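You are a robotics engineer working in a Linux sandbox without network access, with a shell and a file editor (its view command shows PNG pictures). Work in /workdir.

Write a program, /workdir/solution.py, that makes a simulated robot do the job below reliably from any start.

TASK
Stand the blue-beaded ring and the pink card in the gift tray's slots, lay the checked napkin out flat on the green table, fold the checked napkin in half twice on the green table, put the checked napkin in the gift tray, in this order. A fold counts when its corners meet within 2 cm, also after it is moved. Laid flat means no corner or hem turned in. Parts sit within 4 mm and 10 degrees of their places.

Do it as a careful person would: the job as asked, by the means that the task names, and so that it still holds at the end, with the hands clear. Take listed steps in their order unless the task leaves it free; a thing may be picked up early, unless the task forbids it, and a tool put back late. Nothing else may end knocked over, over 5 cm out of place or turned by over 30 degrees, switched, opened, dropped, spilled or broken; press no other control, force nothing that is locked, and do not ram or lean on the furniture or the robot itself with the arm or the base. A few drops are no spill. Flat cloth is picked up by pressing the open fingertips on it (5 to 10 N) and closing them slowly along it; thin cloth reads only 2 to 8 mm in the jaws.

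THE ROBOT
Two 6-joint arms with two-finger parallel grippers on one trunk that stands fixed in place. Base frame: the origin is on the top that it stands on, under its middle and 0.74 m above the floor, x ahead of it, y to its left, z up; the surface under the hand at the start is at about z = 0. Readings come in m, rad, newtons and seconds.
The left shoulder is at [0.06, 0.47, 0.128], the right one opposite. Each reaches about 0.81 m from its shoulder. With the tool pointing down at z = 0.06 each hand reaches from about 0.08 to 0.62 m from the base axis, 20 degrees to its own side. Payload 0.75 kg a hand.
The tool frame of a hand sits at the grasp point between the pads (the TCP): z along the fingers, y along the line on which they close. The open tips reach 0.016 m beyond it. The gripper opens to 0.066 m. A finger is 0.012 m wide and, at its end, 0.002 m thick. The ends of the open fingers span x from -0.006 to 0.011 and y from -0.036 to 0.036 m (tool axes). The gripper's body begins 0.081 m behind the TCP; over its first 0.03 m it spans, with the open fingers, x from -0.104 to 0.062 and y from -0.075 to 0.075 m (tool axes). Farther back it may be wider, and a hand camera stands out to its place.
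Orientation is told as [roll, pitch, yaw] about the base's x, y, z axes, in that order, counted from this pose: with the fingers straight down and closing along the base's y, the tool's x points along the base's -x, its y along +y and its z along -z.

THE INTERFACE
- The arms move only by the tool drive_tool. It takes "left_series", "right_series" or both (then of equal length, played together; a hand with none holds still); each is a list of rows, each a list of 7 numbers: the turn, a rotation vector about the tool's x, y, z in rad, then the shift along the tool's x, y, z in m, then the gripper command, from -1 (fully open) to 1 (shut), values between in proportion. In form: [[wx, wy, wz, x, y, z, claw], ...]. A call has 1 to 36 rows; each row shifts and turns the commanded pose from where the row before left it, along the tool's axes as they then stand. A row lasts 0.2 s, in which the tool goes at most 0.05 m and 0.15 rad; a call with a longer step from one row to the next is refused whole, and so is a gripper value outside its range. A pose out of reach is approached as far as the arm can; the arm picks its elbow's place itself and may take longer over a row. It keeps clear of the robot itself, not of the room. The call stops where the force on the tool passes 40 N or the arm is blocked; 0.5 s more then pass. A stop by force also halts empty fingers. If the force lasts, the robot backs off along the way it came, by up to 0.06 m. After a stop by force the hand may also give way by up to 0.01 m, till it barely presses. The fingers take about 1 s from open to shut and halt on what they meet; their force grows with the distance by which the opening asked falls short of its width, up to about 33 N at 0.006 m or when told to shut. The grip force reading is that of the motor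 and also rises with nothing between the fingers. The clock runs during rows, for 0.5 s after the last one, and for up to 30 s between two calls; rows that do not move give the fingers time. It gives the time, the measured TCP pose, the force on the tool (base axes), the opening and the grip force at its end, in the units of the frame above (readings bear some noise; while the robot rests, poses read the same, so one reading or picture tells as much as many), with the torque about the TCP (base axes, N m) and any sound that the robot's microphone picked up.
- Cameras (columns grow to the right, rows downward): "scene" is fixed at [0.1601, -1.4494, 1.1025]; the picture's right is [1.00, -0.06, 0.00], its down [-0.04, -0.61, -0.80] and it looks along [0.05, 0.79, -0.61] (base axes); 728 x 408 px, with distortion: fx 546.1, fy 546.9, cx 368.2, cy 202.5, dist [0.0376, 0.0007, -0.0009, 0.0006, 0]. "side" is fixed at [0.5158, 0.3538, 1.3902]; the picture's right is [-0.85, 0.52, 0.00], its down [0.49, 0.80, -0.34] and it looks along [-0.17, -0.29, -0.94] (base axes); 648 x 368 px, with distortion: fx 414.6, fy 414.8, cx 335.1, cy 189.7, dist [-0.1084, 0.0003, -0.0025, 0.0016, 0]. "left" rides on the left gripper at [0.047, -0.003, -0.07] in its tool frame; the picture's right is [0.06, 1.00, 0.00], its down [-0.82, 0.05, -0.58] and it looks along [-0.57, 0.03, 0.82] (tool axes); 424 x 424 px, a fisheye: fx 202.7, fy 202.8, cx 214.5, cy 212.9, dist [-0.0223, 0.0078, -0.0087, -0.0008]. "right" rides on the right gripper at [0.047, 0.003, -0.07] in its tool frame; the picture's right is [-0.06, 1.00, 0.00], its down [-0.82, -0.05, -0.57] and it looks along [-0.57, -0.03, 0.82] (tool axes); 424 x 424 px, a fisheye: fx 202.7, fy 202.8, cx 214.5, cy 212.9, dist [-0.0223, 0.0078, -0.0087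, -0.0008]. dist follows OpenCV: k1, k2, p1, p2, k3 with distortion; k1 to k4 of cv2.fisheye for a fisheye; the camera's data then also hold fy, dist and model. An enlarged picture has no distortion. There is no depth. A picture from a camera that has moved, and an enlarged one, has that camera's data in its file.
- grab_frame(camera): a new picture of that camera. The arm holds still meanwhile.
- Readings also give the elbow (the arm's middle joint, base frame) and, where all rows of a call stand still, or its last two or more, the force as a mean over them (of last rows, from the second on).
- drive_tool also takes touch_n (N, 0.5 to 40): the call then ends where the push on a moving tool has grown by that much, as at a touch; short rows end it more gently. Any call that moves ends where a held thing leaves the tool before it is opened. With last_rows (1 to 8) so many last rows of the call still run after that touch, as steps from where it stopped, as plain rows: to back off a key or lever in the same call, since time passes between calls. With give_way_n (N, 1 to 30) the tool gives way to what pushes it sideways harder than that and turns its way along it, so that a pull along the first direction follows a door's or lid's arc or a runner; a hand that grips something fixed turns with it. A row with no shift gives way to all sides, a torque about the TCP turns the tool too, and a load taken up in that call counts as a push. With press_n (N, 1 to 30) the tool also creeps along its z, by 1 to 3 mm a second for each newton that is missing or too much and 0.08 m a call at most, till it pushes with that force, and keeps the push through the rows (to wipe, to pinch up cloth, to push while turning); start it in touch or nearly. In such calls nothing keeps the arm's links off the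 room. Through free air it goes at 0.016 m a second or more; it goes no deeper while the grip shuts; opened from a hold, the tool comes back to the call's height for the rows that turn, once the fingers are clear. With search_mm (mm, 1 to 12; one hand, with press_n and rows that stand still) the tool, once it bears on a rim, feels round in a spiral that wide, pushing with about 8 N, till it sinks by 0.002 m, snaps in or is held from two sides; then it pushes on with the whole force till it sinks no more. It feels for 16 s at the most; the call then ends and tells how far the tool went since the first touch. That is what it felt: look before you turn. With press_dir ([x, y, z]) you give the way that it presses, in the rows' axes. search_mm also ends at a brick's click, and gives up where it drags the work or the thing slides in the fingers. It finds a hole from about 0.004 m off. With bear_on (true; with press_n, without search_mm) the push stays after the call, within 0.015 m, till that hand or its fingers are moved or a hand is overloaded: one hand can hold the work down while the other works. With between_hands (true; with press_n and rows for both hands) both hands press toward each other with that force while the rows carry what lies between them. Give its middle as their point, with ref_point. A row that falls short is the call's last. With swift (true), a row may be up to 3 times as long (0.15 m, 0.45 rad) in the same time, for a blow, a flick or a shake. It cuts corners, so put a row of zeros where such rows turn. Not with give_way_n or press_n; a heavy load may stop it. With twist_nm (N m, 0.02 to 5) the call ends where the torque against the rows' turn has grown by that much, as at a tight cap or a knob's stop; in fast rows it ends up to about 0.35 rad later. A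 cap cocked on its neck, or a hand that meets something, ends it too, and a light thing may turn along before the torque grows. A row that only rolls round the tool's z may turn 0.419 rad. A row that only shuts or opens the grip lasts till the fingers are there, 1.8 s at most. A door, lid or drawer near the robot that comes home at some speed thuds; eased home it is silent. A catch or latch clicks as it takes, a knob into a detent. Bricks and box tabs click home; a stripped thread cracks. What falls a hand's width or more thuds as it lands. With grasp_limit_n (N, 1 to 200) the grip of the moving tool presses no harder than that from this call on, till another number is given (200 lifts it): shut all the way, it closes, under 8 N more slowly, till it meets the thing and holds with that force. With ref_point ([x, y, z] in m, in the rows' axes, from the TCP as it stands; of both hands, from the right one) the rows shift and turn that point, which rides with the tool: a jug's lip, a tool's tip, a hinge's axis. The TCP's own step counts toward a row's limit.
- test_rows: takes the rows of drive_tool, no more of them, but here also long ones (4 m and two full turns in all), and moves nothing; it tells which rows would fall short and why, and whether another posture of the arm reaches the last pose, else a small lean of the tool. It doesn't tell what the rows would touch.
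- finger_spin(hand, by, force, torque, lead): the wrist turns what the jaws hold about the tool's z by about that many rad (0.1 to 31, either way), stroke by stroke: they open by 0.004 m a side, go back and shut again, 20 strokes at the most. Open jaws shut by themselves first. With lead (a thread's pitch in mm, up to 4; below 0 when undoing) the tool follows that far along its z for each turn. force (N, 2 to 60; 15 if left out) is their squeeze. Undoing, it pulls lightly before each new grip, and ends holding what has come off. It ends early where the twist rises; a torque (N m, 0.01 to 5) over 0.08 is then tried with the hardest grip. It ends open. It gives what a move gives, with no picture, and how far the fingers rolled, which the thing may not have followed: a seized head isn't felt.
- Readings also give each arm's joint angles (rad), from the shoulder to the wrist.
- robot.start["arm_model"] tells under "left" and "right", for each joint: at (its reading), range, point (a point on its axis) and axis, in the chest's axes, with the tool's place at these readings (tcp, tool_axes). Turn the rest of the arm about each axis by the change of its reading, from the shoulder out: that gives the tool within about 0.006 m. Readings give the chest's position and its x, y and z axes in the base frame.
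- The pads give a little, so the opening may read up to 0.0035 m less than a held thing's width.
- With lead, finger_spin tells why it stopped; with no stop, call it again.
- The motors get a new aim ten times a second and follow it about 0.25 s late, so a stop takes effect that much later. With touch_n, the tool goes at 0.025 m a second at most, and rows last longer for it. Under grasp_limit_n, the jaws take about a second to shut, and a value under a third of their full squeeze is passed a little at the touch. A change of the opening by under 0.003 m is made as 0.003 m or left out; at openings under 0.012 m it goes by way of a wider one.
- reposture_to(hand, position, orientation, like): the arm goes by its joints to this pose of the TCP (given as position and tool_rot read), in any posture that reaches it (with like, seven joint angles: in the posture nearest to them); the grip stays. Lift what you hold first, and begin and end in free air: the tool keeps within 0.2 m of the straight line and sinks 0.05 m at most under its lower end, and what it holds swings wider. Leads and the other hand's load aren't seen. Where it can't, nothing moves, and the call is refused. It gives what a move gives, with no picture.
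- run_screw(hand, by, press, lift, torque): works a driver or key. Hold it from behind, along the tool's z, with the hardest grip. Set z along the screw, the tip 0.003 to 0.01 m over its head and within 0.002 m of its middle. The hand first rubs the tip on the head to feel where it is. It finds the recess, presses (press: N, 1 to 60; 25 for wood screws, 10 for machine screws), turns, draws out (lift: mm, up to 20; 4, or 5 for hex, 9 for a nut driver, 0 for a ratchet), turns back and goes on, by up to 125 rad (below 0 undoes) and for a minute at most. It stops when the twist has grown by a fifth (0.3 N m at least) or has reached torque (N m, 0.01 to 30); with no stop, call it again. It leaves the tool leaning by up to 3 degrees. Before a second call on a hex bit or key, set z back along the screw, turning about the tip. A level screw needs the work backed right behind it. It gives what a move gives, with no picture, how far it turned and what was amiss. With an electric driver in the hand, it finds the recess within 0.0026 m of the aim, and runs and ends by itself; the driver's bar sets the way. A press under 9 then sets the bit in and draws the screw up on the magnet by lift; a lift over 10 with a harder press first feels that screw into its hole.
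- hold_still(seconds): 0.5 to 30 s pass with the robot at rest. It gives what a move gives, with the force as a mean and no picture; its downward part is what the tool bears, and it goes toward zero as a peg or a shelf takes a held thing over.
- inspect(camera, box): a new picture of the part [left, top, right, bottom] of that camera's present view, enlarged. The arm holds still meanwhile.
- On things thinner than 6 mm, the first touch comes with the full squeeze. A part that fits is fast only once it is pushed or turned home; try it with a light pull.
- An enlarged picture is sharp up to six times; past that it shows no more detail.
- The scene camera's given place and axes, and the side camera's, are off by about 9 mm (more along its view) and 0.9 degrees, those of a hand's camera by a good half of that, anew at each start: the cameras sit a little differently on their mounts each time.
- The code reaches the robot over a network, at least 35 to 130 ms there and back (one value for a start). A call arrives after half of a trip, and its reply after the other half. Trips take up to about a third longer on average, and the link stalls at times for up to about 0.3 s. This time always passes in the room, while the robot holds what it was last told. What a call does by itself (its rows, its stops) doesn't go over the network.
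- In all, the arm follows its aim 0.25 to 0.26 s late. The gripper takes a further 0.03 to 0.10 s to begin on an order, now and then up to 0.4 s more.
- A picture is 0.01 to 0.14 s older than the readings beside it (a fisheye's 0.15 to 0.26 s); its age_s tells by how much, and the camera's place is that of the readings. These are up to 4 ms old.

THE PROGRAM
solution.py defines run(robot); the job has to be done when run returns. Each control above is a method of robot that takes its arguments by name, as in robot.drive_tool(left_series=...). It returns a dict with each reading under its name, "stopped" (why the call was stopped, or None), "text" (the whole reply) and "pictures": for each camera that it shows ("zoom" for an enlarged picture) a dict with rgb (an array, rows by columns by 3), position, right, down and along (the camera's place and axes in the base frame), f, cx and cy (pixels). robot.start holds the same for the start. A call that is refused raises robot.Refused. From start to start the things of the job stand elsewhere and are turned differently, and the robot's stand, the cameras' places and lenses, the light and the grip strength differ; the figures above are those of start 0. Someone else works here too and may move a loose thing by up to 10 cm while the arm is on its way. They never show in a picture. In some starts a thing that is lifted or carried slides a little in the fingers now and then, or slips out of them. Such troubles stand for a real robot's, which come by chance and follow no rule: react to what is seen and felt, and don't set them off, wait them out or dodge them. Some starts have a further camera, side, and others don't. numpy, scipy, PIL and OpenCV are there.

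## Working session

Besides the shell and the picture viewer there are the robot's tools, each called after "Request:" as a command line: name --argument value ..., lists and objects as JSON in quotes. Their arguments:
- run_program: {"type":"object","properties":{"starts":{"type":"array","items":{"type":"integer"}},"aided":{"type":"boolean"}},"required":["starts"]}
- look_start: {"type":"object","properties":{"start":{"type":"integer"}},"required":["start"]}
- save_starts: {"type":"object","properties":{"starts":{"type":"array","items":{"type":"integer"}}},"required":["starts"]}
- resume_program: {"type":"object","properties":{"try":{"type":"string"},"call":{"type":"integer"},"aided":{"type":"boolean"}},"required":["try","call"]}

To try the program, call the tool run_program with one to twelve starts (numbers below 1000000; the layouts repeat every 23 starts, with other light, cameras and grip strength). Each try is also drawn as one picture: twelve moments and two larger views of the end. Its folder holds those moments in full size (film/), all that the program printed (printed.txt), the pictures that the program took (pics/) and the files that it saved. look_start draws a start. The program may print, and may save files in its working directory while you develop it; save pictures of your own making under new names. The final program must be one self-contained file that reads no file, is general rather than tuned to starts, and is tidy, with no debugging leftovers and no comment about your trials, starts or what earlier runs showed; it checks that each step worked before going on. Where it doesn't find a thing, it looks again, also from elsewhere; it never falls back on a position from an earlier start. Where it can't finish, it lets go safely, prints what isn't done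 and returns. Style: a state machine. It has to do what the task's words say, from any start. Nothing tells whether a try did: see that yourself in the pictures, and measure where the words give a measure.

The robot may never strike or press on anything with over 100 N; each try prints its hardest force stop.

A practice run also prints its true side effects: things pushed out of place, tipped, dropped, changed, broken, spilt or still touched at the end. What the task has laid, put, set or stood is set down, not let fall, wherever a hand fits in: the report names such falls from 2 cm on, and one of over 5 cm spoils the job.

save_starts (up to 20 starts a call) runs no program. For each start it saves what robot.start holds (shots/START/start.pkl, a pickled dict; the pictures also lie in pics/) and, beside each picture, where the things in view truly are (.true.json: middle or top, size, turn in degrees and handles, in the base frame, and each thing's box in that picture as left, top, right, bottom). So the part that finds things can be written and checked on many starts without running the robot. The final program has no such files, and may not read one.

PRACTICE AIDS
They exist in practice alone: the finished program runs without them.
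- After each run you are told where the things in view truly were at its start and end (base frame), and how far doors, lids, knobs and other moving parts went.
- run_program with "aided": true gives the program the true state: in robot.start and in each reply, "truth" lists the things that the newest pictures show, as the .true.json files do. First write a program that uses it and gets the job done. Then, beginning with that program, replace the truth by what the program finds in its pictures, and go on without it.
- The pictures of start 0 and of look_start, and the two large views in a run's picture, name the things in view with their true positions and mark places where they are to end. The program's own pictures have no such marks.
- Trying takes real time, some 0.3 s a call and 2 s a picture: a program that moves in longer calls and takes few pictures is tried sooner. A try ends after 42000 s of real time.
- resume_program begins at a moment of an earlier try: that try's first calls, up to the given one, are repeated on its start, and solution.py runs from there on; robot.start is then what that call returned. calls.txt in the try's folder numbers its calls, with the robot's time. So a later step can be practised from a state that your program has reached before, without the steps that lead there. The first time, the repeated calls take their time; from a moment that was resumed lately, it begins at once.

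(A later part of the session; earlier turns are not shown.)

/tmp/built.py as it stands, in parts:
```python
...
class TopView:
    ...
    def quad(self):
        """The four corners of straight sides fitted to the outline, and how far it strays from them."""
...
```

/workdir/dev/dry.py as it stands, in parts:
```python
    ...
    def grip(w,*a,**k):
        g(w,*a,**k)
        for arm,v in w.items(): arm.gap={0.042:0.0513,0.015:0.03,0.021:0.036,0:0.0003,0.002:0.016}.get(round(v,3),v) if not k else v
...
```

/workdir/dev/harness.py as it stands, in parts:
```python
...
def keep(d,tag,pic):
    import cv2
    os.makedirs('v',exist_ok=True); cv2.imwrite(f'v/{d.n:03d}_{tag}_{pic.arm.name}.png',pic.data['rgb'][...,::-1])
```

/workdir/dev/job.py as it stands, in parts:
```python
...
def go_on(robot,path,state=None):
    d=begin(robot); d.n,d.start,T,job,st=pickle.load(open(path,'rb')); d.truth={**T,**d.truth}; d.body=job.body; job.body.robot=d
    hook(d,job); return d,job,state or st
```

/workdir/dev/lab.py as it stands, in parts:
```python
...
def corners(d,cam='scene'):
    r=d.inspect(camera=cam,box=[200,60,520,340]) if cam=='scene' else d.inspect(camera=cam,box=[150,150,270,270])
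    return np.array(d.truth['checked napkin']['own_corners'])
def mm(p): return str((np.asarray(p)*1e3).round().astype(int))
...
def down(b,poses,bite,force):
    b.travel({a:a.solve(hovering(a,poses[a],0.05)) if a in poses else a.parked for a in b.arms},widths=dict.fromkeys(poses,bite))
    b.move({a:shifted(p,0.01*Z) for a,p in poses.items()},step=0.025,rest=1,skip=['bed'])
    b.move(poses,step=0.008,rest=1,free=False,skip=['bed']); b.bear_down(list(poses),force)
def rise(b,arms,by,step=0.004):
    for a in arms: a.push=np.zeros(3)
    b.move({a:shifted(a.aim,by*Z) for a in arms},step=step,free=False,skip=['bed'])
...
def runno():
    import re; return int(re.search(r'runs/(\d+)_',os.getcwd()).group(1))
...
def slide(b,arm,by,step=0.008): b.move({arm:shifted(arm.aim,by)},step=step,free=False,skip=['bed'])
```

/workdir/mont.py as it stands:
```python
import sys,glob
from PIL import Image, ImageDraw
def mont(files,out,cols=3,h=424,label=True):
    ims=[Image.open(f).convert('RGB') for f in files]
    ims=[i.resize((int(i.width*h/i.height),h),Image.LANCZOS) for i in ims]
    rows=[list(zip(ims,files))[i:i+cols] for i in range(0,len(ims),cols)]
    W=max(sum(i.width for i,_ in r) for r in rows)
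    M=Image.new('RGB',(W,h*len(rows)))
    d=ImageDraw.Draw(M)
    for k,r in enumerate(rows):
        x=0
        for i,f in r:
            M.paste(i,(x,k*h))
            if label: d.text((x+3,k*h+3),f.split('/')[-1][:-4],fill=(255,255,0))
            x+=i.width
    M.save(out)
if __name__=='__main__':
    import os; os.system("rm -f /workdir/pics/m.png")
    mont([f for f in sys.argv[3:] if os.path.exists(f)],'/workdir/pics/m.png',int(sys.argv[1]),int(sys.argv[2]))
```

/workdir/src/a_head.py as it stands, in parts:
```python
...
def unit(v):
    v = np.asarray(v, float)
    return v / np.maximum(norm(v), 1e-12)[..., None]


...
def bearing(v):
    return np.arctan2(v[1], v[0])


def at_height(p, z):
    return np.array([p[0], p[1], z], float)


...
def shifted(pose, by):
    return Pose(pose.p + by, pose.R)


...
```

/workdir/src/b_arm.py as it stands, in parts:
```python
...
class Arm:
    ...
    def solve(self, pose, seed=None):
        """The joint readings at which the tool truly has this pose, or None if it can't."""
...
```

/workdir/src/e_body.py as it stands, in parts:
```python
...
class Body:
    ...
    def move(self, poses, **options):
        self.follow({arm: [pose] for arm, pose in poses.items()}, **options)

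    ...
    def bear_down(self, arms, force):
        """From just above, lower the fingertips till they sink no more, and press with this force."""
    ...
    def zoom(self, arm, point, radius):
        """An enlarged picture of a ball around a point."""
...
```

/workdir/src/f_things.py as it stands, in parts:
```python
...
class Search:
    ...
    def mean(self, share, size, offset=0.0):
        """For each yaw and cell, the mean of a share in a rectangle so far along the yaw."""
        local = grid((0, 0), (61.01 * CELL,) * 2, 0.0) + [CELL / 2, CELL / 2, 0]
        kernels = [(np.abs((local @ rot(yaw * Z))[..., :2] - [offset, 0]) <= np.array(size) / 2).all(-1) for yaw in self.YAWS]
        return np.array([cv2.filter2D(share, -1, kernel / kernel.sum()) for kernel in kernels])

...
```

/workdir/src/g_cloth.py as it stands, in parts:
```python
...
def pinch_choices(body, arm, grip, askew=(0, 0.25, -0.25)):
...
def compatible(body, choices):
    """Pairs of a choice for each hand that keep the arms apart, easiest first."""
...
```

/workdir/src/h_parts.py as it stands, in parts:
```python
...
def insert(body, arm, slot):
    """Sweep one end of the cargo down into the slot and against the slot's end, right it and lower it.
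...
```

```bash
cd /workdir; cat runs/039*/out.txt; python mont.py 4 450 runs/039*/v/*_[ab]_scene*
```

```text
[-0.6213  0.3009  0.6528]
0.7979177248570856 [ 0.7803  0.7203  1.1736 -0.0258  1.2494 -0.0114]
shut [ 435 -104    2] corner [ 458 -126    1] rel [  0 -32   1] 0.0028
a [360 -80 127] corner [355 -84  86] rel [ 3 -5 41] 0.0018
b [360 -79 129] corner [352 -85  89] rel [  0 -10  40] 0.0018
```

View /workdir/pics/m.png

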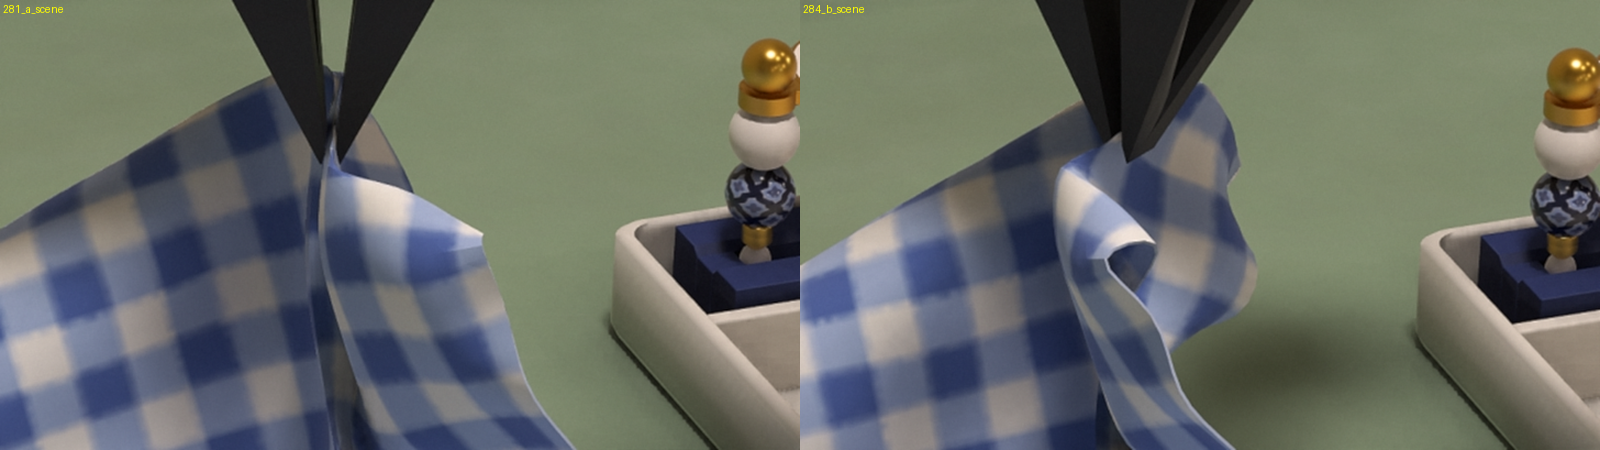

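```bash
cd /workdir && cat > solution.py <<'E'
import sys; sys.path.insert(0,'/workdir/dev')
from lab import *
@guarded
def run(robot):
    k=runno()-40
    d,job,_=go_on(robot,'/workdir/runs/032_start37/c268.pkl'); b=job.body; L,R=b.arms; HOOK[0]=lambda *a:None
    q,dev=job.top.quad(); c=q[np.argmax(q@[1,-1,0])]; out=unit(c-q.mean(0)); side=np.cross(Z,out)
    def st(tag,pic=False):
        C=corners(d); print(tag,mm(R.pose.p),'corner',mm(C[1]),'rel',mm([(C[1]-R.pose.p)@v for v in(out,side,Z)]),R.gap,'f%.0f'%R.force[2],d.truth['checked napkin']['lies_open'])
        if pic: keep(d,tag,b.zoom(R,at_height(C[1],0),0.035))
        return C[1]
    P=lambda inset,across: pinch_choices(b,R,Grip(c-inset*out-0.003*side,across),[0])[0].pose
    if k==0:
        pose=P(0.029,bearing(out)); down(b,{R:pose},0.0,18); st('down')
        for by in(0.005,0.005,0):
            rise(b,[R],0.018,0.01); st('up',True)
            if by: pose=shifted(pose,-by*out); b.move({R:shifted(pose,0.003*Z)},rest=1,free=False); b.bear_down([R],18); st('down')
    if k==1:
        down(b,{R:P(0.027,bearing(out))},0.028,5); st('down'); b.grip({R:0.0},pace=0.006); st('shut'); rise(b,[R],0.03,0.008); st('up',True)
        b.grip({R:0.03},pace=0.01); st('open'); rise(b,[R],0.01,0.015); c=st('end',True)+0.024*out
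        down(b,{R:P(0.025,bearing(out))},0.04,4); st('down'); b.grip({R:0.0},pace=0.006); st('shut'); rise(b,[R],0.02,0.008); st('up',True)
        slide(b,R,-0.04*out-0.012*Z); st('over'); b.grip({R:0.03},pace=0.01); st('open'); rise(b,[R],0.02,0.015); st('end',True)
E
python -c "import solution"
```

```text
(no output)
```

Request:
resume_program --try "032_start37" --call 268 --aided true

```text
start 37: the program ran to its end; ended at 557 s after 23 calls; force stops 0; side effects: none; picture: runs/040_start37/film.png
truly, at the start (base frame, m): blue-beaded ring middle [0.122, 0.279, 0.038], turned -109.0 degrees; pink card middle [0.303, 0.461, 0.038], turned -98.0 degrees; checked napkin middle [0.377, 0.292, 0.024], its own corners [[0.292, 0.347, 0.001], [0.303, 0.234, 0.001], [0.319, 0.251, 0.008], [0.514, 0.358, 0.006]], 21% lying open; green table top [0.33, 0.005, 0.0], turned -90.0 degrees; gift tray top [0.305, -0.33, 0.005], turned -90.0 degrees; gift tray middle [0.33, -0.33, 0.016], turned -90.0 degrees; ring block middle [0.21, 0.275, 0.015], turned -90.0 degrees; card stand middle [0.304, 0.461, 0.013], turned -98.0 degrees; fretwork pane middle [0.142, -0.7, 0.053], turned 0.0 degrees; fretwork pane middle [0.142, -0.75, 0.053], turned 0.0 degrees; pink votive middle [0.28, -0.85, 0.03], turned -90.0 degrees; pane block middle [0.142, -0.775, 0.013], turned -90.0 degrees; fretwork pane middle [0.142, -0.8, 0.053], turned 0.0 degrees
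truly, at the end (base frame, m): blue-beaded ring middle [0.451, -0.27, 0.051], turned 90.0 degrees; pink card middle [0.451, -0.391, 0.043], turned 90.0 degrees; checked napkin middle [0.32, 0.003, 0.002], its own corners [[0.147, -0.169, 0.001], [0.471, -0.149, 0.001], [0.489, 0.172, 0.003], [0.146, 0.164, 0.001]], 97% lying open; green table top [0.33, 0.005, 0.0], turned -90.0 degrees; gift tray top [0.304, -0.331, 0.005], turned -90.0 degrees; gift tray middle [0.329, -0.331, 0.016], turned -90.0 degrees; card stand middle [0.302, 0.461, 0.013], turned -97.0 degrees; ring block middle [0.21, 0.275, 0.015], turned -90.0 degrees
```

Request:
resume_program --try "032_start37" --call 268 --aided true

```text
start 37: the program ran to its end; ended at 566 s after 34 calls; force stops 0; side effects: none; picture: runs/041_start37/film.png
truly, at the start (base frame, m): blue-beaded ring middle [0.122, 0.279, 0.038], turned -109.0 degrees; pink card middle [0.303, 0.461, 0.038], turned -98.0 degrees; checked napkin middle [0.377, 0.292, 0.024], its own corners [[0.292, 0.347, 0.001], [0.303, 0.234, 0.001], [0.319, 0.251, 0.008], [0.514, 0.358, 0.006]], 21% lying open; green table top [0.33, 0.005, 0.0], turned -90.0 degrees; gift tray top [0.305, -0.33, 0.005], turned -90.0 degrees; gift tray middle [0.33, -0.33, 0.016], turned -90.0 degrees; ring block middle [0.21, 0.275, 0.015], turned -90.0 degrees; card stand middle [0.304, 0.461, 0.013], turned -98.0 degrees; fretwork pane middle [0.142, -0.7, 0.053], turned 0.0 degrees; fretwork pane middle [0.142, -0.75, 0.053], turned 0.0 degrees; pink votive middle [0.28, -0.85, 0.03], turned -90.0 degrees; pane block middle [0.142, -0.775, 0.013], turned -90.0 degrees; fretwork pane middle [0.142, -0.8, 0.053],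 turned 0.0 degrees
truly, at the end (base frame, m): blue-beaded ring middle [0.451, -0.27, 0.051], turned 90.0 degrees; pink card middle [0.451, -0.391, 0.043], turned 90.0 degrees; checked napkin middle [0.337, -0.013, 0.002], its own corners [[0.172, -0.19, 0.001], [0.453, -0.127, 0.007], [0.505, 0.152, 0.005], [0.165, 0.151, 0.001]], 94% lying open; green table top [0.33, 0.005, 0.0], turned -90.0 degrees; gift tray top [0.304, -0.331, 0.005], turned -90.0 degrees; gift tray middle [0.329, -0.331, 0.016], turned -90.0 degrees; card stand middle [0.302, 0.461, 0.013], turned -97.0 degrees; ring block middle [0.21, 0.275, 0.015], turned -90.0 degrees
```

```bash
cd /workdir; cat runs/04[01]*/out.txt; python mont.py 7 280 runs/04[01]*/v/*right*
```

```text
down [ 470 -143    2] corner [ 473 -148    0] rel [ 5 -1 -2] 0.0 f20 0.98
up [ 470 -143   18] corner [ 471 -149    1] rel [  5  -4 -17] 0.0 f-4 0.98
down [ 463 -139    2] corner [ 470 -149    0] rel [11 -2 -2] 0.0 f26 0.98
up [ 465 -137   12] corner [ 471 -149    1] rel [ 12  -5 -11] 0.0 f-5 0.97
down [ 462 -135    2] corner [ 471 -149    1] rel [16 -3 -1] 0.0 f22 0.97
up [ 462 -134   16] corner [ 471 -149    1] rel [ 17  -4 -15] 0.0 f-4 0.97
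down [ 471 -144    2] corner [ 473 -147    0] rel [ 3 -1 -2] 0.028 f12 0.98
shut [ 471 -142    2] corner [ 471 -143    0] rel [ 1  0 -2] 0.0024 f10 0.97
up [ 470 -143   26] corner [ 470 -144   18] rel [ 1 -1 -8] 0.0021 f-5 0.96
open [ 471 -142   29] corner [ 477 -151    1] rel [ 10  -2 -28] 0.0297 f-3 0.98
end [ 471 -143   36] corner [ 477 -151    1] rel [ 10  -2 -35] 0.0297 f-5 0.98
down [ 474 -152    3] corner [ 477 -151    1] rel [ 1  3 -2] 0.0399 f16 0.98
shut [ 471 -148    3] corner [ 474 -145    1] rel [ 0  4 -2] 0.0018 f9 0.97
up [ 473 -153   16] corner [ 476 -150   14] rel [ 1  4 -2] 0.0018 f-5 0.97
over [ 445 -123    9] corner [ 448 -121    6] rel [ 1  4 -3] 0.0018 f-0 0.93
open [ 444 -124    7] corner [ 453 -127    7] rel [9 4 0] 0.0301 f-1 0.94
end [ 444 -124   25] corner [ 453 -127    7] rel [  9   5 -18] 0.0301 f-5 0.94
```

View /workdir/pics/m.png

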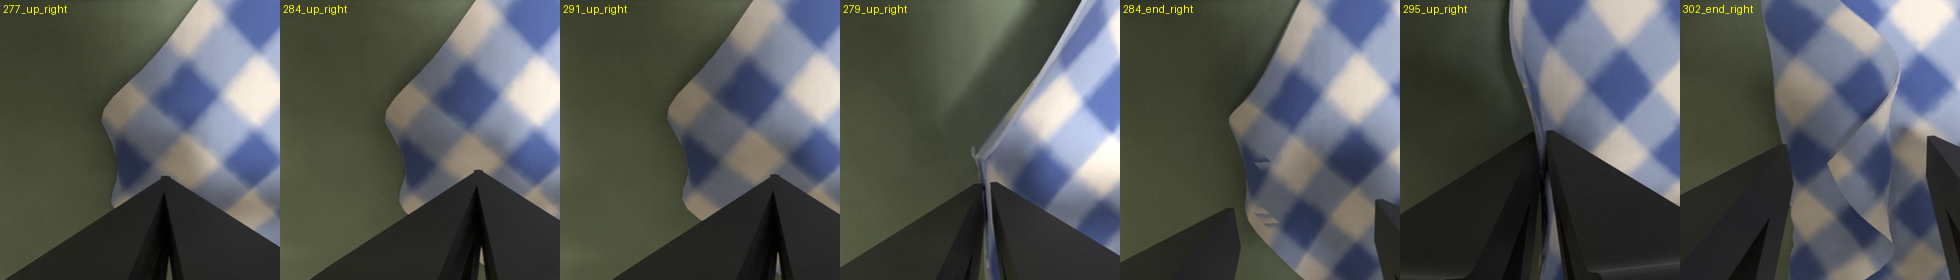

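```bash
cd /workdir && cat > solution.py <<'E'
import sys; sys.path.insert(0,'/workdir/dev')
from lab import *
@guarded
def run(robot):
    k=runno()-42
    d,job,_=go_on(robot,'/workdir/runs/032_start37/c268.pkl'); b=job.body; L,R=b.arms; HOOK[0]=lambda *a:None
    q,dev=job.top.quad(); c=q[np.argmax(q@[1,-1,0])]; out=unit(c-q.mean(0)); side=np.cross(Z,out)
    def st(tag,pic=False):
        C=corners(d); print(tag,mm(R.pose.p),'corner',mm(C[1]),'rel',mm([(C[1]-R.pose.p)@v for v in(out,side,Z)]),R.gap,'lag',mm(R.aim.p-R.pose.p),R.force.round(),d.truth['checked napkin']['lies_open'])
        if pic: keep(d,tag,b.zoom(R,at_height(C[1],0),0.035))
        return C[1]
    ch={R:[x for x in pinch_choices(b,R,Grip(c-0.025*out-0.003*side,bearing(out)),[0])],L:pinch_choices(b,L,Grip(c-0.22*out,bearing(out)))}
    for cost,pair in compatible(b,ch):
        if R.solve(shifted(pair[R].pose,0.03*out)) is not None: break
    P={a:x.pose for a,x in pair.items()}
    down(b,P,0.04,4); b.bear_down([L],14); b.grip({R:0.0},pace=0.006); st('shut'); rise(b,[R],0.008,0.004); st('up')
    for i in range(3): slide(b,R,0.008*out,0.004); st('pull',i==2)
    b.grip({R:0.02}); st('open'); rise(b,[R,L],0.02,0.015); st('end',True)
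E
python -c "import solution"
```

```text
(no output)
```

Request:
resume_program --try "032_start37" --call 268 --aided true

```text
start 37: the program ran to its end; ended at 559 s after 22 calls; force stops 0; side effects: none; picture: runs/042_start37/film.png
truly, at the start (base frame, m): blue-beaded ring middle [0.122, 0.279, 0.038], turned -109.0 degrees; pink card middle [0.303, 0.461, 0.038], turned -98.0 degrees; checked napkin middle [0.377, 0.292, 0.024], its own corners [[0.292, 0.347, 0.001], [0.303, 0.234, 0.001], [0.319, 0.251, 0.008], [0.514, 0.358, 0.006]], 21% lying open; green table top [0.33, 0.005, 0.0], turned -90.0 degrees; gift tray top [0.305, -0.33, 0.005], turned -90.0 degrees; gift tray middle [0.33, -0.33, 0.016], turned -90.0 degrees; ring block middle [0.21, 0.275, 0.015], turned -90.0 degrees; card stand middle [0.304, 0.461, 0.013], turned -98.0 degrees; fretwork pane middle [0.142, -0.7, 0.053], turned 0.0 degrees; fretwork pane middle [0.142, -0.75, 0.053], turned 0.0 degrees; pink votive middle [0.28, -0.85, 0.03], turned -90.0 degrees; pane block middle [0.142, -0.775, 0.013], turned -90.0 degrees; fretwork pane middle [0.142, -0.8, 0.053], turned 0.0 degrees
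truly, at the end (base frame, m): blue-beaded ring middle [0.451, -0.27, 0.051], turned 90.0 degrees; pink card middle [0.451, -0.391, 0.043], turned 90.0 degrees; checked napkin middle [0.327, -0.003, 0.002], its own corners [[0.17, -0.183, 0.001], [0.491, -0.161, 0.001], [0.498, 0.155, 0.004], [0.154, 0.16, 0.001]], 94% lying open; green table top [0.33, 0.005, 0.0], turned -90.0 degrees; gift tray top [0.304, -0.331, 0.005], turned -90.0 degrees; gift tray middle [0.329, -0.331, 0.016], turned -90.0 degrees; ring block middle [0.21, 0.275, 0.015], turned -90.0 degrees
```

```bash
cd /workdir; cat runs/042*/out.txt; python mont.py 7 330 runs/042*/v/*right*
```

```text
shut [ 470 -141    2] corner [ 470 -142    1] rel [ 1 -1 -1] 0.0038 lag [ 3 -4  1] [-2. -1.  8.] 0.97
up [ 471 -143    6] corner [ 473 -147    0] rel [ 4 -1 -6] 0.0018 lag [ 2 -1  5] [-2.  0. -5.] 0.95
pull [ 477 -148   10] corner [ 479 -154    1] rel [ 6 -2 -9] 0.0018 lag [ 2 -2  1] [-10.  -7.  -1.] 0.97
pull [ 481 -153    9] corner [ 484 -158    1] rel [ 6 -2 -8] 0.0018 lag [ 3 -3  2] [-11.  -7.   0.] 0.96
pull [ 486 -156   10] corner [ 489 -162    1] rel [ 7 -2 -9] 0.0018 lag [ 4 -6  1] [-12.  -5.  -0.] 0.95
open [ 483 -151    8] corner [ 492 -162    1] rel [15 -2 -7] 0.0199 lag [  8 -11   3] [4. 3. 0.] 0.94
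end [ 489 -162   25] corner [ 491 -161    1] rel [  0   2 -24] 0.0199 lag [1 1 5] [-1. -0. -4.] 0.94
```

View /workdir/pics/m.png

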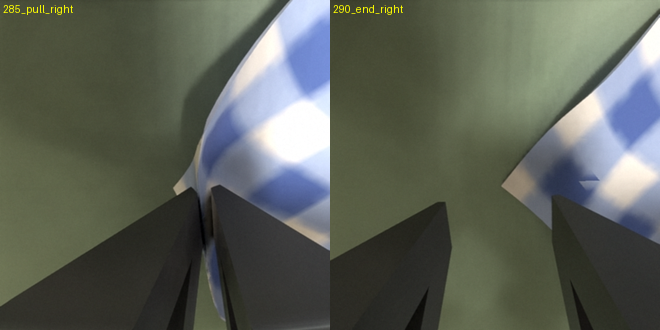

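```bash
cd /workdir; wc -l src/*.py dev/*.py; cat dev/build.py; cat src/a_head.py
```

```text
   135 src/a_head.py
   198 src/b_arm.py
   127 src/c_picture.py
   166 src/d_calib.py
   250 src/e_body.py
   169 src/f_map.py
   306 src/f_things.py
   359 src/g_cloth.py
   493 src/h_parts.py
   289 src/i_job.py
    83 dev/aided.py
    46 dev/base.py
    23 dev/build.py
    58 dev/cam.py
    34 dev/dry.py
    61 dev/edgefit.py
    42 dev/exp.py
    36 dev/fake.py
    77 dev/fingerfit.py
    17 dev/fric.py
    23 dev/gf2.py
    43 dev/glob_fit.py
    43 dev/harness.py
    63 dev/job.py
    25 dev/kin.py
    37 dev/lab.py
    41 dev/parts.py
    19 dev/sum.py
    20 dev/t_cal.py
    11 dev/t_col.py
    20 dev/t_col2.py
    13 dev/t_col3.py
    29 dev/t_dims.py
     6 dev/t_find.py
     9 dev/t_fing.py
    13 dev/t_fit.py
     8 dev/t_grain.py
    28 dev/t_lie2.py
    23 dev/t_lie_grasp.py
    21 dev/t_lying.py
     7 dev/t_map.py
    18 dev/t_near.py
    16 dev/t_pat.py
    10 dev/t_plan.py
    19 dev/t_reach.py
    22 dev/t_rect.py
     8 dev/t_view.py
    17 dev/test_calib_offline.py
    21 dev/two.py
  3602 total
"""concatenate src into a single file"""
import re,sys
order='a_head b_arm c_picture d_calib e_body f_things f_map g_cloth h_parts i_job'.split()
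out=[]
for name in order:
    lines=open(f'/workdir/src/{name}.py').read().split('\n'); skip=None; kept=[]
    for l in lines:
        ind=len(l)-len(l.lstrip())
        if skip is not None:
            if l.strip()=='' or ind>skip: continue
            skip=None
        if re.match(r'from [a-z]_\w+ import \*',l) or l.strip().startswith('LOG('): continue
        if l.rstrip().endswith('# dev'):
            if l.strip().startswith('def '): skip=ind
            continue
        kept.append(l.rstrip())
    out.append('\n'.join(kept).strip('\n'))
text='\n\n\n'.join(out)+'\n'
text=re.sub(r'\n{4,}','\n\n\n',text)
assert 'LOG' not in text and '# dev' not in text
compile(text,'solution.py','exec')
open(sys.argv[1] if len(sys.argv)>1 else '/workdir/solution.py','w').write(text)
print(len(text.split('\n')),'lines')
"""Pack the gift tray: ring and card into their slots, napkin spread, folded twice and laid in.

Lengths are in metres and angles in radians, all in the base frame unless a name says otherwise.
A hand's pose has the tool's axes and lies between the fingertips.
"""
import itertools
from collections import Counter, namedtuple

import cv2
import numpy as np
from scipy import ndimage
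from scipy.optimize import least_squares
from scipy.spatial.transform import Rotation

X, Y, Z = np.eye(3)
OPEN = 0.066                                # widest opening of the jaws
TIP = np.array([0.0035, 0.0, 0.016])        # middle of the fingertips, in the tool frame
DOWN = np.diag([-1.0, 1.0, -1.0])           # tool axes with the fingers straight down


HOOK = [lambda *a, **k: None]  # dev
LOG = lambda *a, **k: HOOK[0](*a, **k)  # dev


class Trouble(Exception):
    """A step did not work out."""


class Unseen(Trouble):
    """A thing is not in the pictures."""


class NoWay(Trouble):
    """A move was not made, for lack of reach or room."""


class Stopped(Trouble):
    """The robot ended a move early."""


class Lost(Stopped):
    """What a hand held has left it."""


# ---------------------------------------------------------------------------- geometry

Pose = namedtuple("Pose", "p R")


def norm(v):
    return np.linalg.norm(v, axis=-1)


def unit(v):
    v = np.asarray(v, float)
    return v / np.maximum(norm(v), 1e-12)[..., None]


def rot(w):
    return cv2.Rodrigues(np.asarray(w, float))[0]


def rotvec(R):
    return Rotation.from_matrix(R).as_rotvec()


def nearest_rotation(M):
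    u, _, v = np.linalg.svd(M)
    return u @ v


def wrap(angle, period=2 * np.pi):
    return (angle + period / 2) % period - period / 2


def heading(angle):
    return np.array([np.cos(angle), np.sin(angle), 0.0])


def bearing(v):
    return np.arctan2(v[1], v[0])


def at_height(p, z):
    return np.array([p[0], p[1], z], float)


def attitude(yaw, lean=0.0, toward=None):
    """Tool axes turned by yaw about the vertical, the fingers leaning toward a bearing."""
    toward = yaw if toward is None else toward
    return rot(lean * heading(toward - np.pi / 2)) @ rot(yaw * Z) @ DOWN


def yaw_of(R):
    """The yaw that attitude() takes to give these axes."""
    M = R @ DOWN
    return np.arctan2(M[1, 0] - M[0, 1], M[0, 0] + M[1, 1])


def compose(a, b):
    """Pose b, told in a's axes, in the frame that a is told in."""
    return Pose(a.p + a.R @ b.p, a.R @ b.R)


def inverse(a):
    return Pose(-a.R.T @ a.p, a.R.T)


def shifted(pose, by):
    return Pose(pose.p + by, pose.R)


def backed(pose, by):
    """A hand's pose, drawn back along its fingers."""
    return shifted(pose, -by * pose.R[:, 2])


def blend(a, b, t):
    return Pose(a.p + (b.p - a.p) * t, rot(rotvec(b.R @ a.R.T) * t) @ a.R)


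def outside(beyond):
    """Distance from a solid, given how far a point lies beyond its faces."""
    return norm(np.maximum(beyond, 0)) + np.minimum(beyond.max(-1), 0)


def drum_distance(centre, size, points):
    """Distance from an upright drum of some radius and height."""
    return outside(np.stack([norm((points - centre)[..., :2]), points[..., 2]], -1) - size)


def rectangle(centre, yaw, size, z):
    """Corners, counter-clockwise, of a level rectangle whose first side runs along yaw."""
    signs = np.array([[-1, -1], [1, -1], [1, 1], [-1, 1]]) * np.asarray(size) / 2
    return at_height(centre, z) + signs @ [heading(yaw), heading(yaw + np.pi / 2)]
```

```bash
cd /workdir; cat src/b_arm.py
```

```text
from a_head import *

# ---------------------------------------------------------------------------- arms


class Arm:
    """One arm: its kinematics, the errors of its readings, and what it was last told."""

    JOINTS = [0, 1, 3, 4, 5, 6]
    # Spread of the errors: joint zeros, place and tilt of the base, place and turn of the camera.
    SPREAD = np.array([0.03] * 6 + [0.003] * 3 + [0.003] * 2 + [0.006] * 3 + [0.007] * 3)
    STIFFNESS = np.array([200.0, 400.0, 190.0, 50.0, 50.0, 20.0])       # of the joints, N m per rad
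    # Balls that enclose the gripper's body and camera: x, y, z from the fingertips, and radius.
    HAND = np.array([[0.045, 0.0, -0.09, 0.025], [-0.09, 0.0, -0.112, 0.022], [-0.045, 0.0, -0.125, 0.035],
                     [0.0, 0.055, -0.12, 0.03], [0.0, -0.055, -0.12, 0.03], [0.0, 0.0, -0.14, 0.045]])
    FINGER = np.array([[-0.005, 0.016, -0.068, 0.026], [-0.003, 0.011, -0.04, 0.018], [-0.001, 0.005, -0.015, 0.011]])
    SOLID = 16                                                          # so many balls come before the fingers'
    NO_BALLS = np.zeros((0, 4))
    # The robot keeps these balls of the hand out of a drum of this radius and height round the arm's base.
    ENVELOPE = np.array([[x, side * y, z, radius] for side in (1, -1) for x, y, z, radius in (
        (-0.006, 0.034, -0.054, 0.023), (-0.067, 0.028, -0.117, 0.022), (0.029, 0.038, -0.102, 0.024))])
    DRUM = np.array([0.117, 0.083])

    def __init__(self, start, name):
        self.name = name
        self.side = 1 if name == "left" else -1
        model = start["arm_model"][name]
        chest, axes = np.array(start["chest position"]), np.array(start["chest axes"])
        self.zero = np.array(model["at"])[self.JOINTS]
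        self.limits = np.array(model["range"])[self.JOINTS]
        self.points = np.array(model["point"])[self.JOINTS] @ axes + chest
        self.axes = unit(np.array(model["axis"])[self.JOINTS] @ axes)
        R = nearest_rotation((np.array(model["tool_axes"]) @ axes).T)
        self.tool = Pose(np.array(model["tcp"]) @ axes + chest + R @ TIP, R)
        self.shoulder = self.points[1]
        self.errors = np.zeros(len(self.SPREAD))
        self.read(start)
        self.mount = compose(inverse(self.reading), camera_pose(start["pictures"][name]))
        self.bias, self.push = np.zeros(6), np.zeros(3)
        self.berth = 0.008                  # that the hand gives the drum
        self.cargo = None                   # the rigid thing in the hand
        self.width = OPEN if self.gap > OPEN - 0.003 else self.gap
        self.take_reading_as_command()

    def read(self, reply):
        R = Rotation.from_euler("xyz", reply[self.name + "_tool_rot"]).as_matrix() @ DOWN
        self.reading = Pose(reply[self.name + "_position"] + R @ TIP, R)
        self.q = self.joints_of(self.reading, np.array(reply[self.name + "_joint angles"])[self.JOINTS])
        self.gap = reply[self.name + "_grip_width"]
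        self.force = np.array(reply.get(self.name + "_mean force", reply[self.name + "_force"]))

    def take_reading_as_command(self):
        self.command, self.goal, self.way = self.reading, self.q, np.zeros(6)

    def chain(self, q):
        """Tool pose, and a point and the direction of each joint's axis, at these joint angles."""
        R, t = np.eye(3), np.zeros(3)
        points, axes = np.empty((6, 3)), np.empty((6, 3))
        for j in range(6):
            points[j], axes[j] = R @ self.points[j] + t, R @ self.axes[j]
            R = R @ rot(self.axes[j] * (q[j] - self.zero[j]))
            t = points[j] - R @ self.points[j]
        return Pose(R @ self.tool.p + t, R @ self.tool.R), points, axes

    def invert(self, pose, seed):
        """Joint angles next to the seed that come nearest to a pose, and by how much they miss it."""
        q = np.array(seed, float)
        for _ in range(25):
            (p, R), points, axes = self.chain(q)
            miss = np.r_[pose.p - p, 0.2 * rotvec(pose.R @ R.T)]
            if norm(miss) < 1e-6:
                break
            J = np.r_[np.cross(axes, p - points).T, 0.2 * axes.T]
            step = np.linalg.solve(J.T @ J + 1e-6 * np.eye(6), J.T @ miss)
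            q += step * min(1.0, 0.5 / np.abs(step).max())
        return q, norm(miss)

    def joints_of(self, reading, seed):
        q, miss = self.invert(reading, seed)
        return q if miss < 1e-4 and np.abs(q - seed).max() < 0.005 else np.array(seed)

    def pose_at(self, q, errors=None):
        """Where the tool truly is when the joints read q."""
        e = self.errors if errors is None else errors
        p, R = self.chain(q + e[:6])[0]
        tilt = rot([e[9], e[10], 0.0])
        return Pose(self.shoulder + tilt @ (p - self.shoulder) + e[6:9], tilt @ R)

    def mount_with(self, errors):
        return Pose(self.mount.p + errors[11:14], rot(errors[14:17]) @ self.mount.R)

    def camera_at(self, q, errors=None):
        e = self.errors if errors is None else errors
        return compose(self.pose_at(q, e), self.mount_with(e))

    @property
    def parked(self):
        """Joint angles at which the arm is out of the other one's way."""
        return self.solve(self.upright(np.array([0.34, 0.44 * self.side, 0.24]), -0.5 * self.side))

    @property
    def load(self):
        """Balls round the cargo."""
        return self.cargo.balls if self.cargo else self.NO_BALLS

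    @property
    def pose(self):
        return self.pose_at(self.q)

    @property
    def aim(self):
        return self.pose_at(self.goal)

    def balls(self, q):
        """Centres and radii of balls that enclose the arm, its fingers and its load."""
        (p, R), points, axes = self.chain(q + self.errors[:6])
        shoulder, elbow, wrist = points[[1, 2, 4]]
        knee = elbow + 0.06 * np.sign(self.axes[1] @ np.cross(self.tool.p - self.shoulder, Z)) * unit(
            np.cross(axes[1], elbow - shoulder))
        finger = self.FINGER + [0, self.width / 2, 0, 0]
        hand = np.r_[self.HAND, finger, finger * [1, -1, 1, 1], self.load]
        centres = np.r_[np.linspace(shoulder, knee, 5)[1:], np.linspace(elbow, wrist, 6), p + hand[:, :3] @ R.T]
        return centres, np.r_[[0.045] * 10, hand[:, 3]]

    def posture_for(self, pose):
        """A first guess of the joint angles: elbow up, forearm unrolled, wrist bent down."""
        out = pose.p - 0.216 * pose.R[:, 2] - self.shoulder
        sense = self.axes[0, 2]
        q = np.array([sense * bearing(out), 0.0, 1.5, 0.0, 1.5, 0.0])
        R = self.chain(q)[0].R
        swing = np.cross(R[:, 2], pose.R[:, 2])
        R = rot(unit(swing) * np.arctan2(norm(swing), R[:, 2] @ pose.R[:, 2])) @ R
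        q[5] = np.sign(self.axes[5] @ self.tool.R[:, 2]) * rotvec(R.T @ pose.R)[2]
        return q

    def solve(self, pose, seed=None):
        """The joint readings at which the tool truly has this pose, or None if it can't."""
        e = self.errors
        untilt = rot([-e[9], -e[10], 0.0])
        ideal = Pose(self.shoulder + untilt @ (pose.p - self.shoulder - e[6:9]), untilt @ pose.R)
        q, miss = self.invert(ideal, self.posture_for(ideal) if seed is None else seed + e[:6])
        q -= e[:6]
        if seed is None:
            q[5] = wrap(q[5])
        return q if miss < 1e-4 and self.margin(q) > 0 else None

    def upright(self, tip, yaw, least=0.0):
        """The pose at a point that leans outward no more than the arm needs to reach it."""
        upper, fore, hand = norm(np.diff([self.shoulder, self.points[2], self.points[4], self.tool.p], axis=0))
        out, leans = tip - self.shoulder, np.arange(least, 1.75, 0.02)
        far, high = norm(out[:2]) - hand * np.sin(leans), out[2] + hand * np.cos(leans)
        span = np.hypot(far, high)
        dip = np.arccos(np.clip((span ** 2 + fore ** 2 - upper ** 2) / (2 * span * fore), -1, 1))
        bend = np.pi / 2 - leans + np.arctan2(high, far) - dip
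        strain = np.maximum(span - upper - fore + 0.036, 0) * 30 + np.maximum(bend - self.limits[4, 1] + 0.2, 0)
        return Pose(np.asarray(tip, float), attitude(yaw, leans[np.argmin(strain + 0.3 * leans)], bearing(out)))

    def margin(self, q):
        """How far a posture is from the joints' ends, a straight elbow, a straight wrist and the arm's base."""
        ends = min((q - self.limits[:, 0]).min(), (self.limits[:, 1] - q).min()) - 0.05
        p, R = self.chain(q)[0]
        base = drum_distance(self.shoulder, self.DRUM, p + self.ENVELOPE[:, :3] @ R.T) - self.ENVELOPE[:, 3]
        return min(ends, q[2] - 0.4, q[4] - 0.2, 20 * (base.min() - self.berth))

    def lead(self, q):
        """By how much the joints' command has to lead them against sag and friction, and to push."""
        (p, _), points, axes = self.chain(q)
        reach = norm((points[4] - self.shoulder)[:2])
        sag = np.array([0.0, -0.05 * reach, -0.0045, 0.0, -0.0015, 0.0])
        friction = np.array([0.0033, 0.009 + 0.018 * reach, 0.006, 0.0025, 0.003, 0.005])
        return self.bias + sag + self.way * friction + np.cross(axes, p - points) @ self.push / self.STIFFNESS

    def learn(self):
        """At rest in free air: take up a part of what the joints that moved fell short of their goal."""
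        short = 0.6 * np.clip(self.goal - self.q, -0.02, 0.02) * (np.abs(self.way) == 1)
        self.bias, self.goal = self.bias + short, self.goal - short

    def order(self, q, width):
        """The pose to command next, so that the joints go to q, and the gripper's value for this width."""
        self.way = np.clip(self.way + (q - self.goal) / 0.001, -1, 1)
        self.goal, self.width = q, width
        self.command = self.chain(q + self.lead(q))[0]
        return self.command, np.clip(1 - 2 * width / OPEN, -1, 1)


def drive_row(old, new, claw):
    shift, turn = compose(inverse(old), new)
    return [float(v) for v in np.r_[rotvec(turn), shift + TIP - turn @ TIP, claw]]


def rows_between(a, b, step, turn):
    """How many rows it takes from one pose to another."""
    return int(max(1, np.ceil(norm(b.p - a.p) / step), np.ceil(norm(rotvec(b.R @ a.R.T)) / turn)))


def camera_pose(data):
    axes = np.array([data["right"], data["down"], data["along"]], float)
    return Pose(np.array(data["position"], float), nearest_rotation(axes.T))
```

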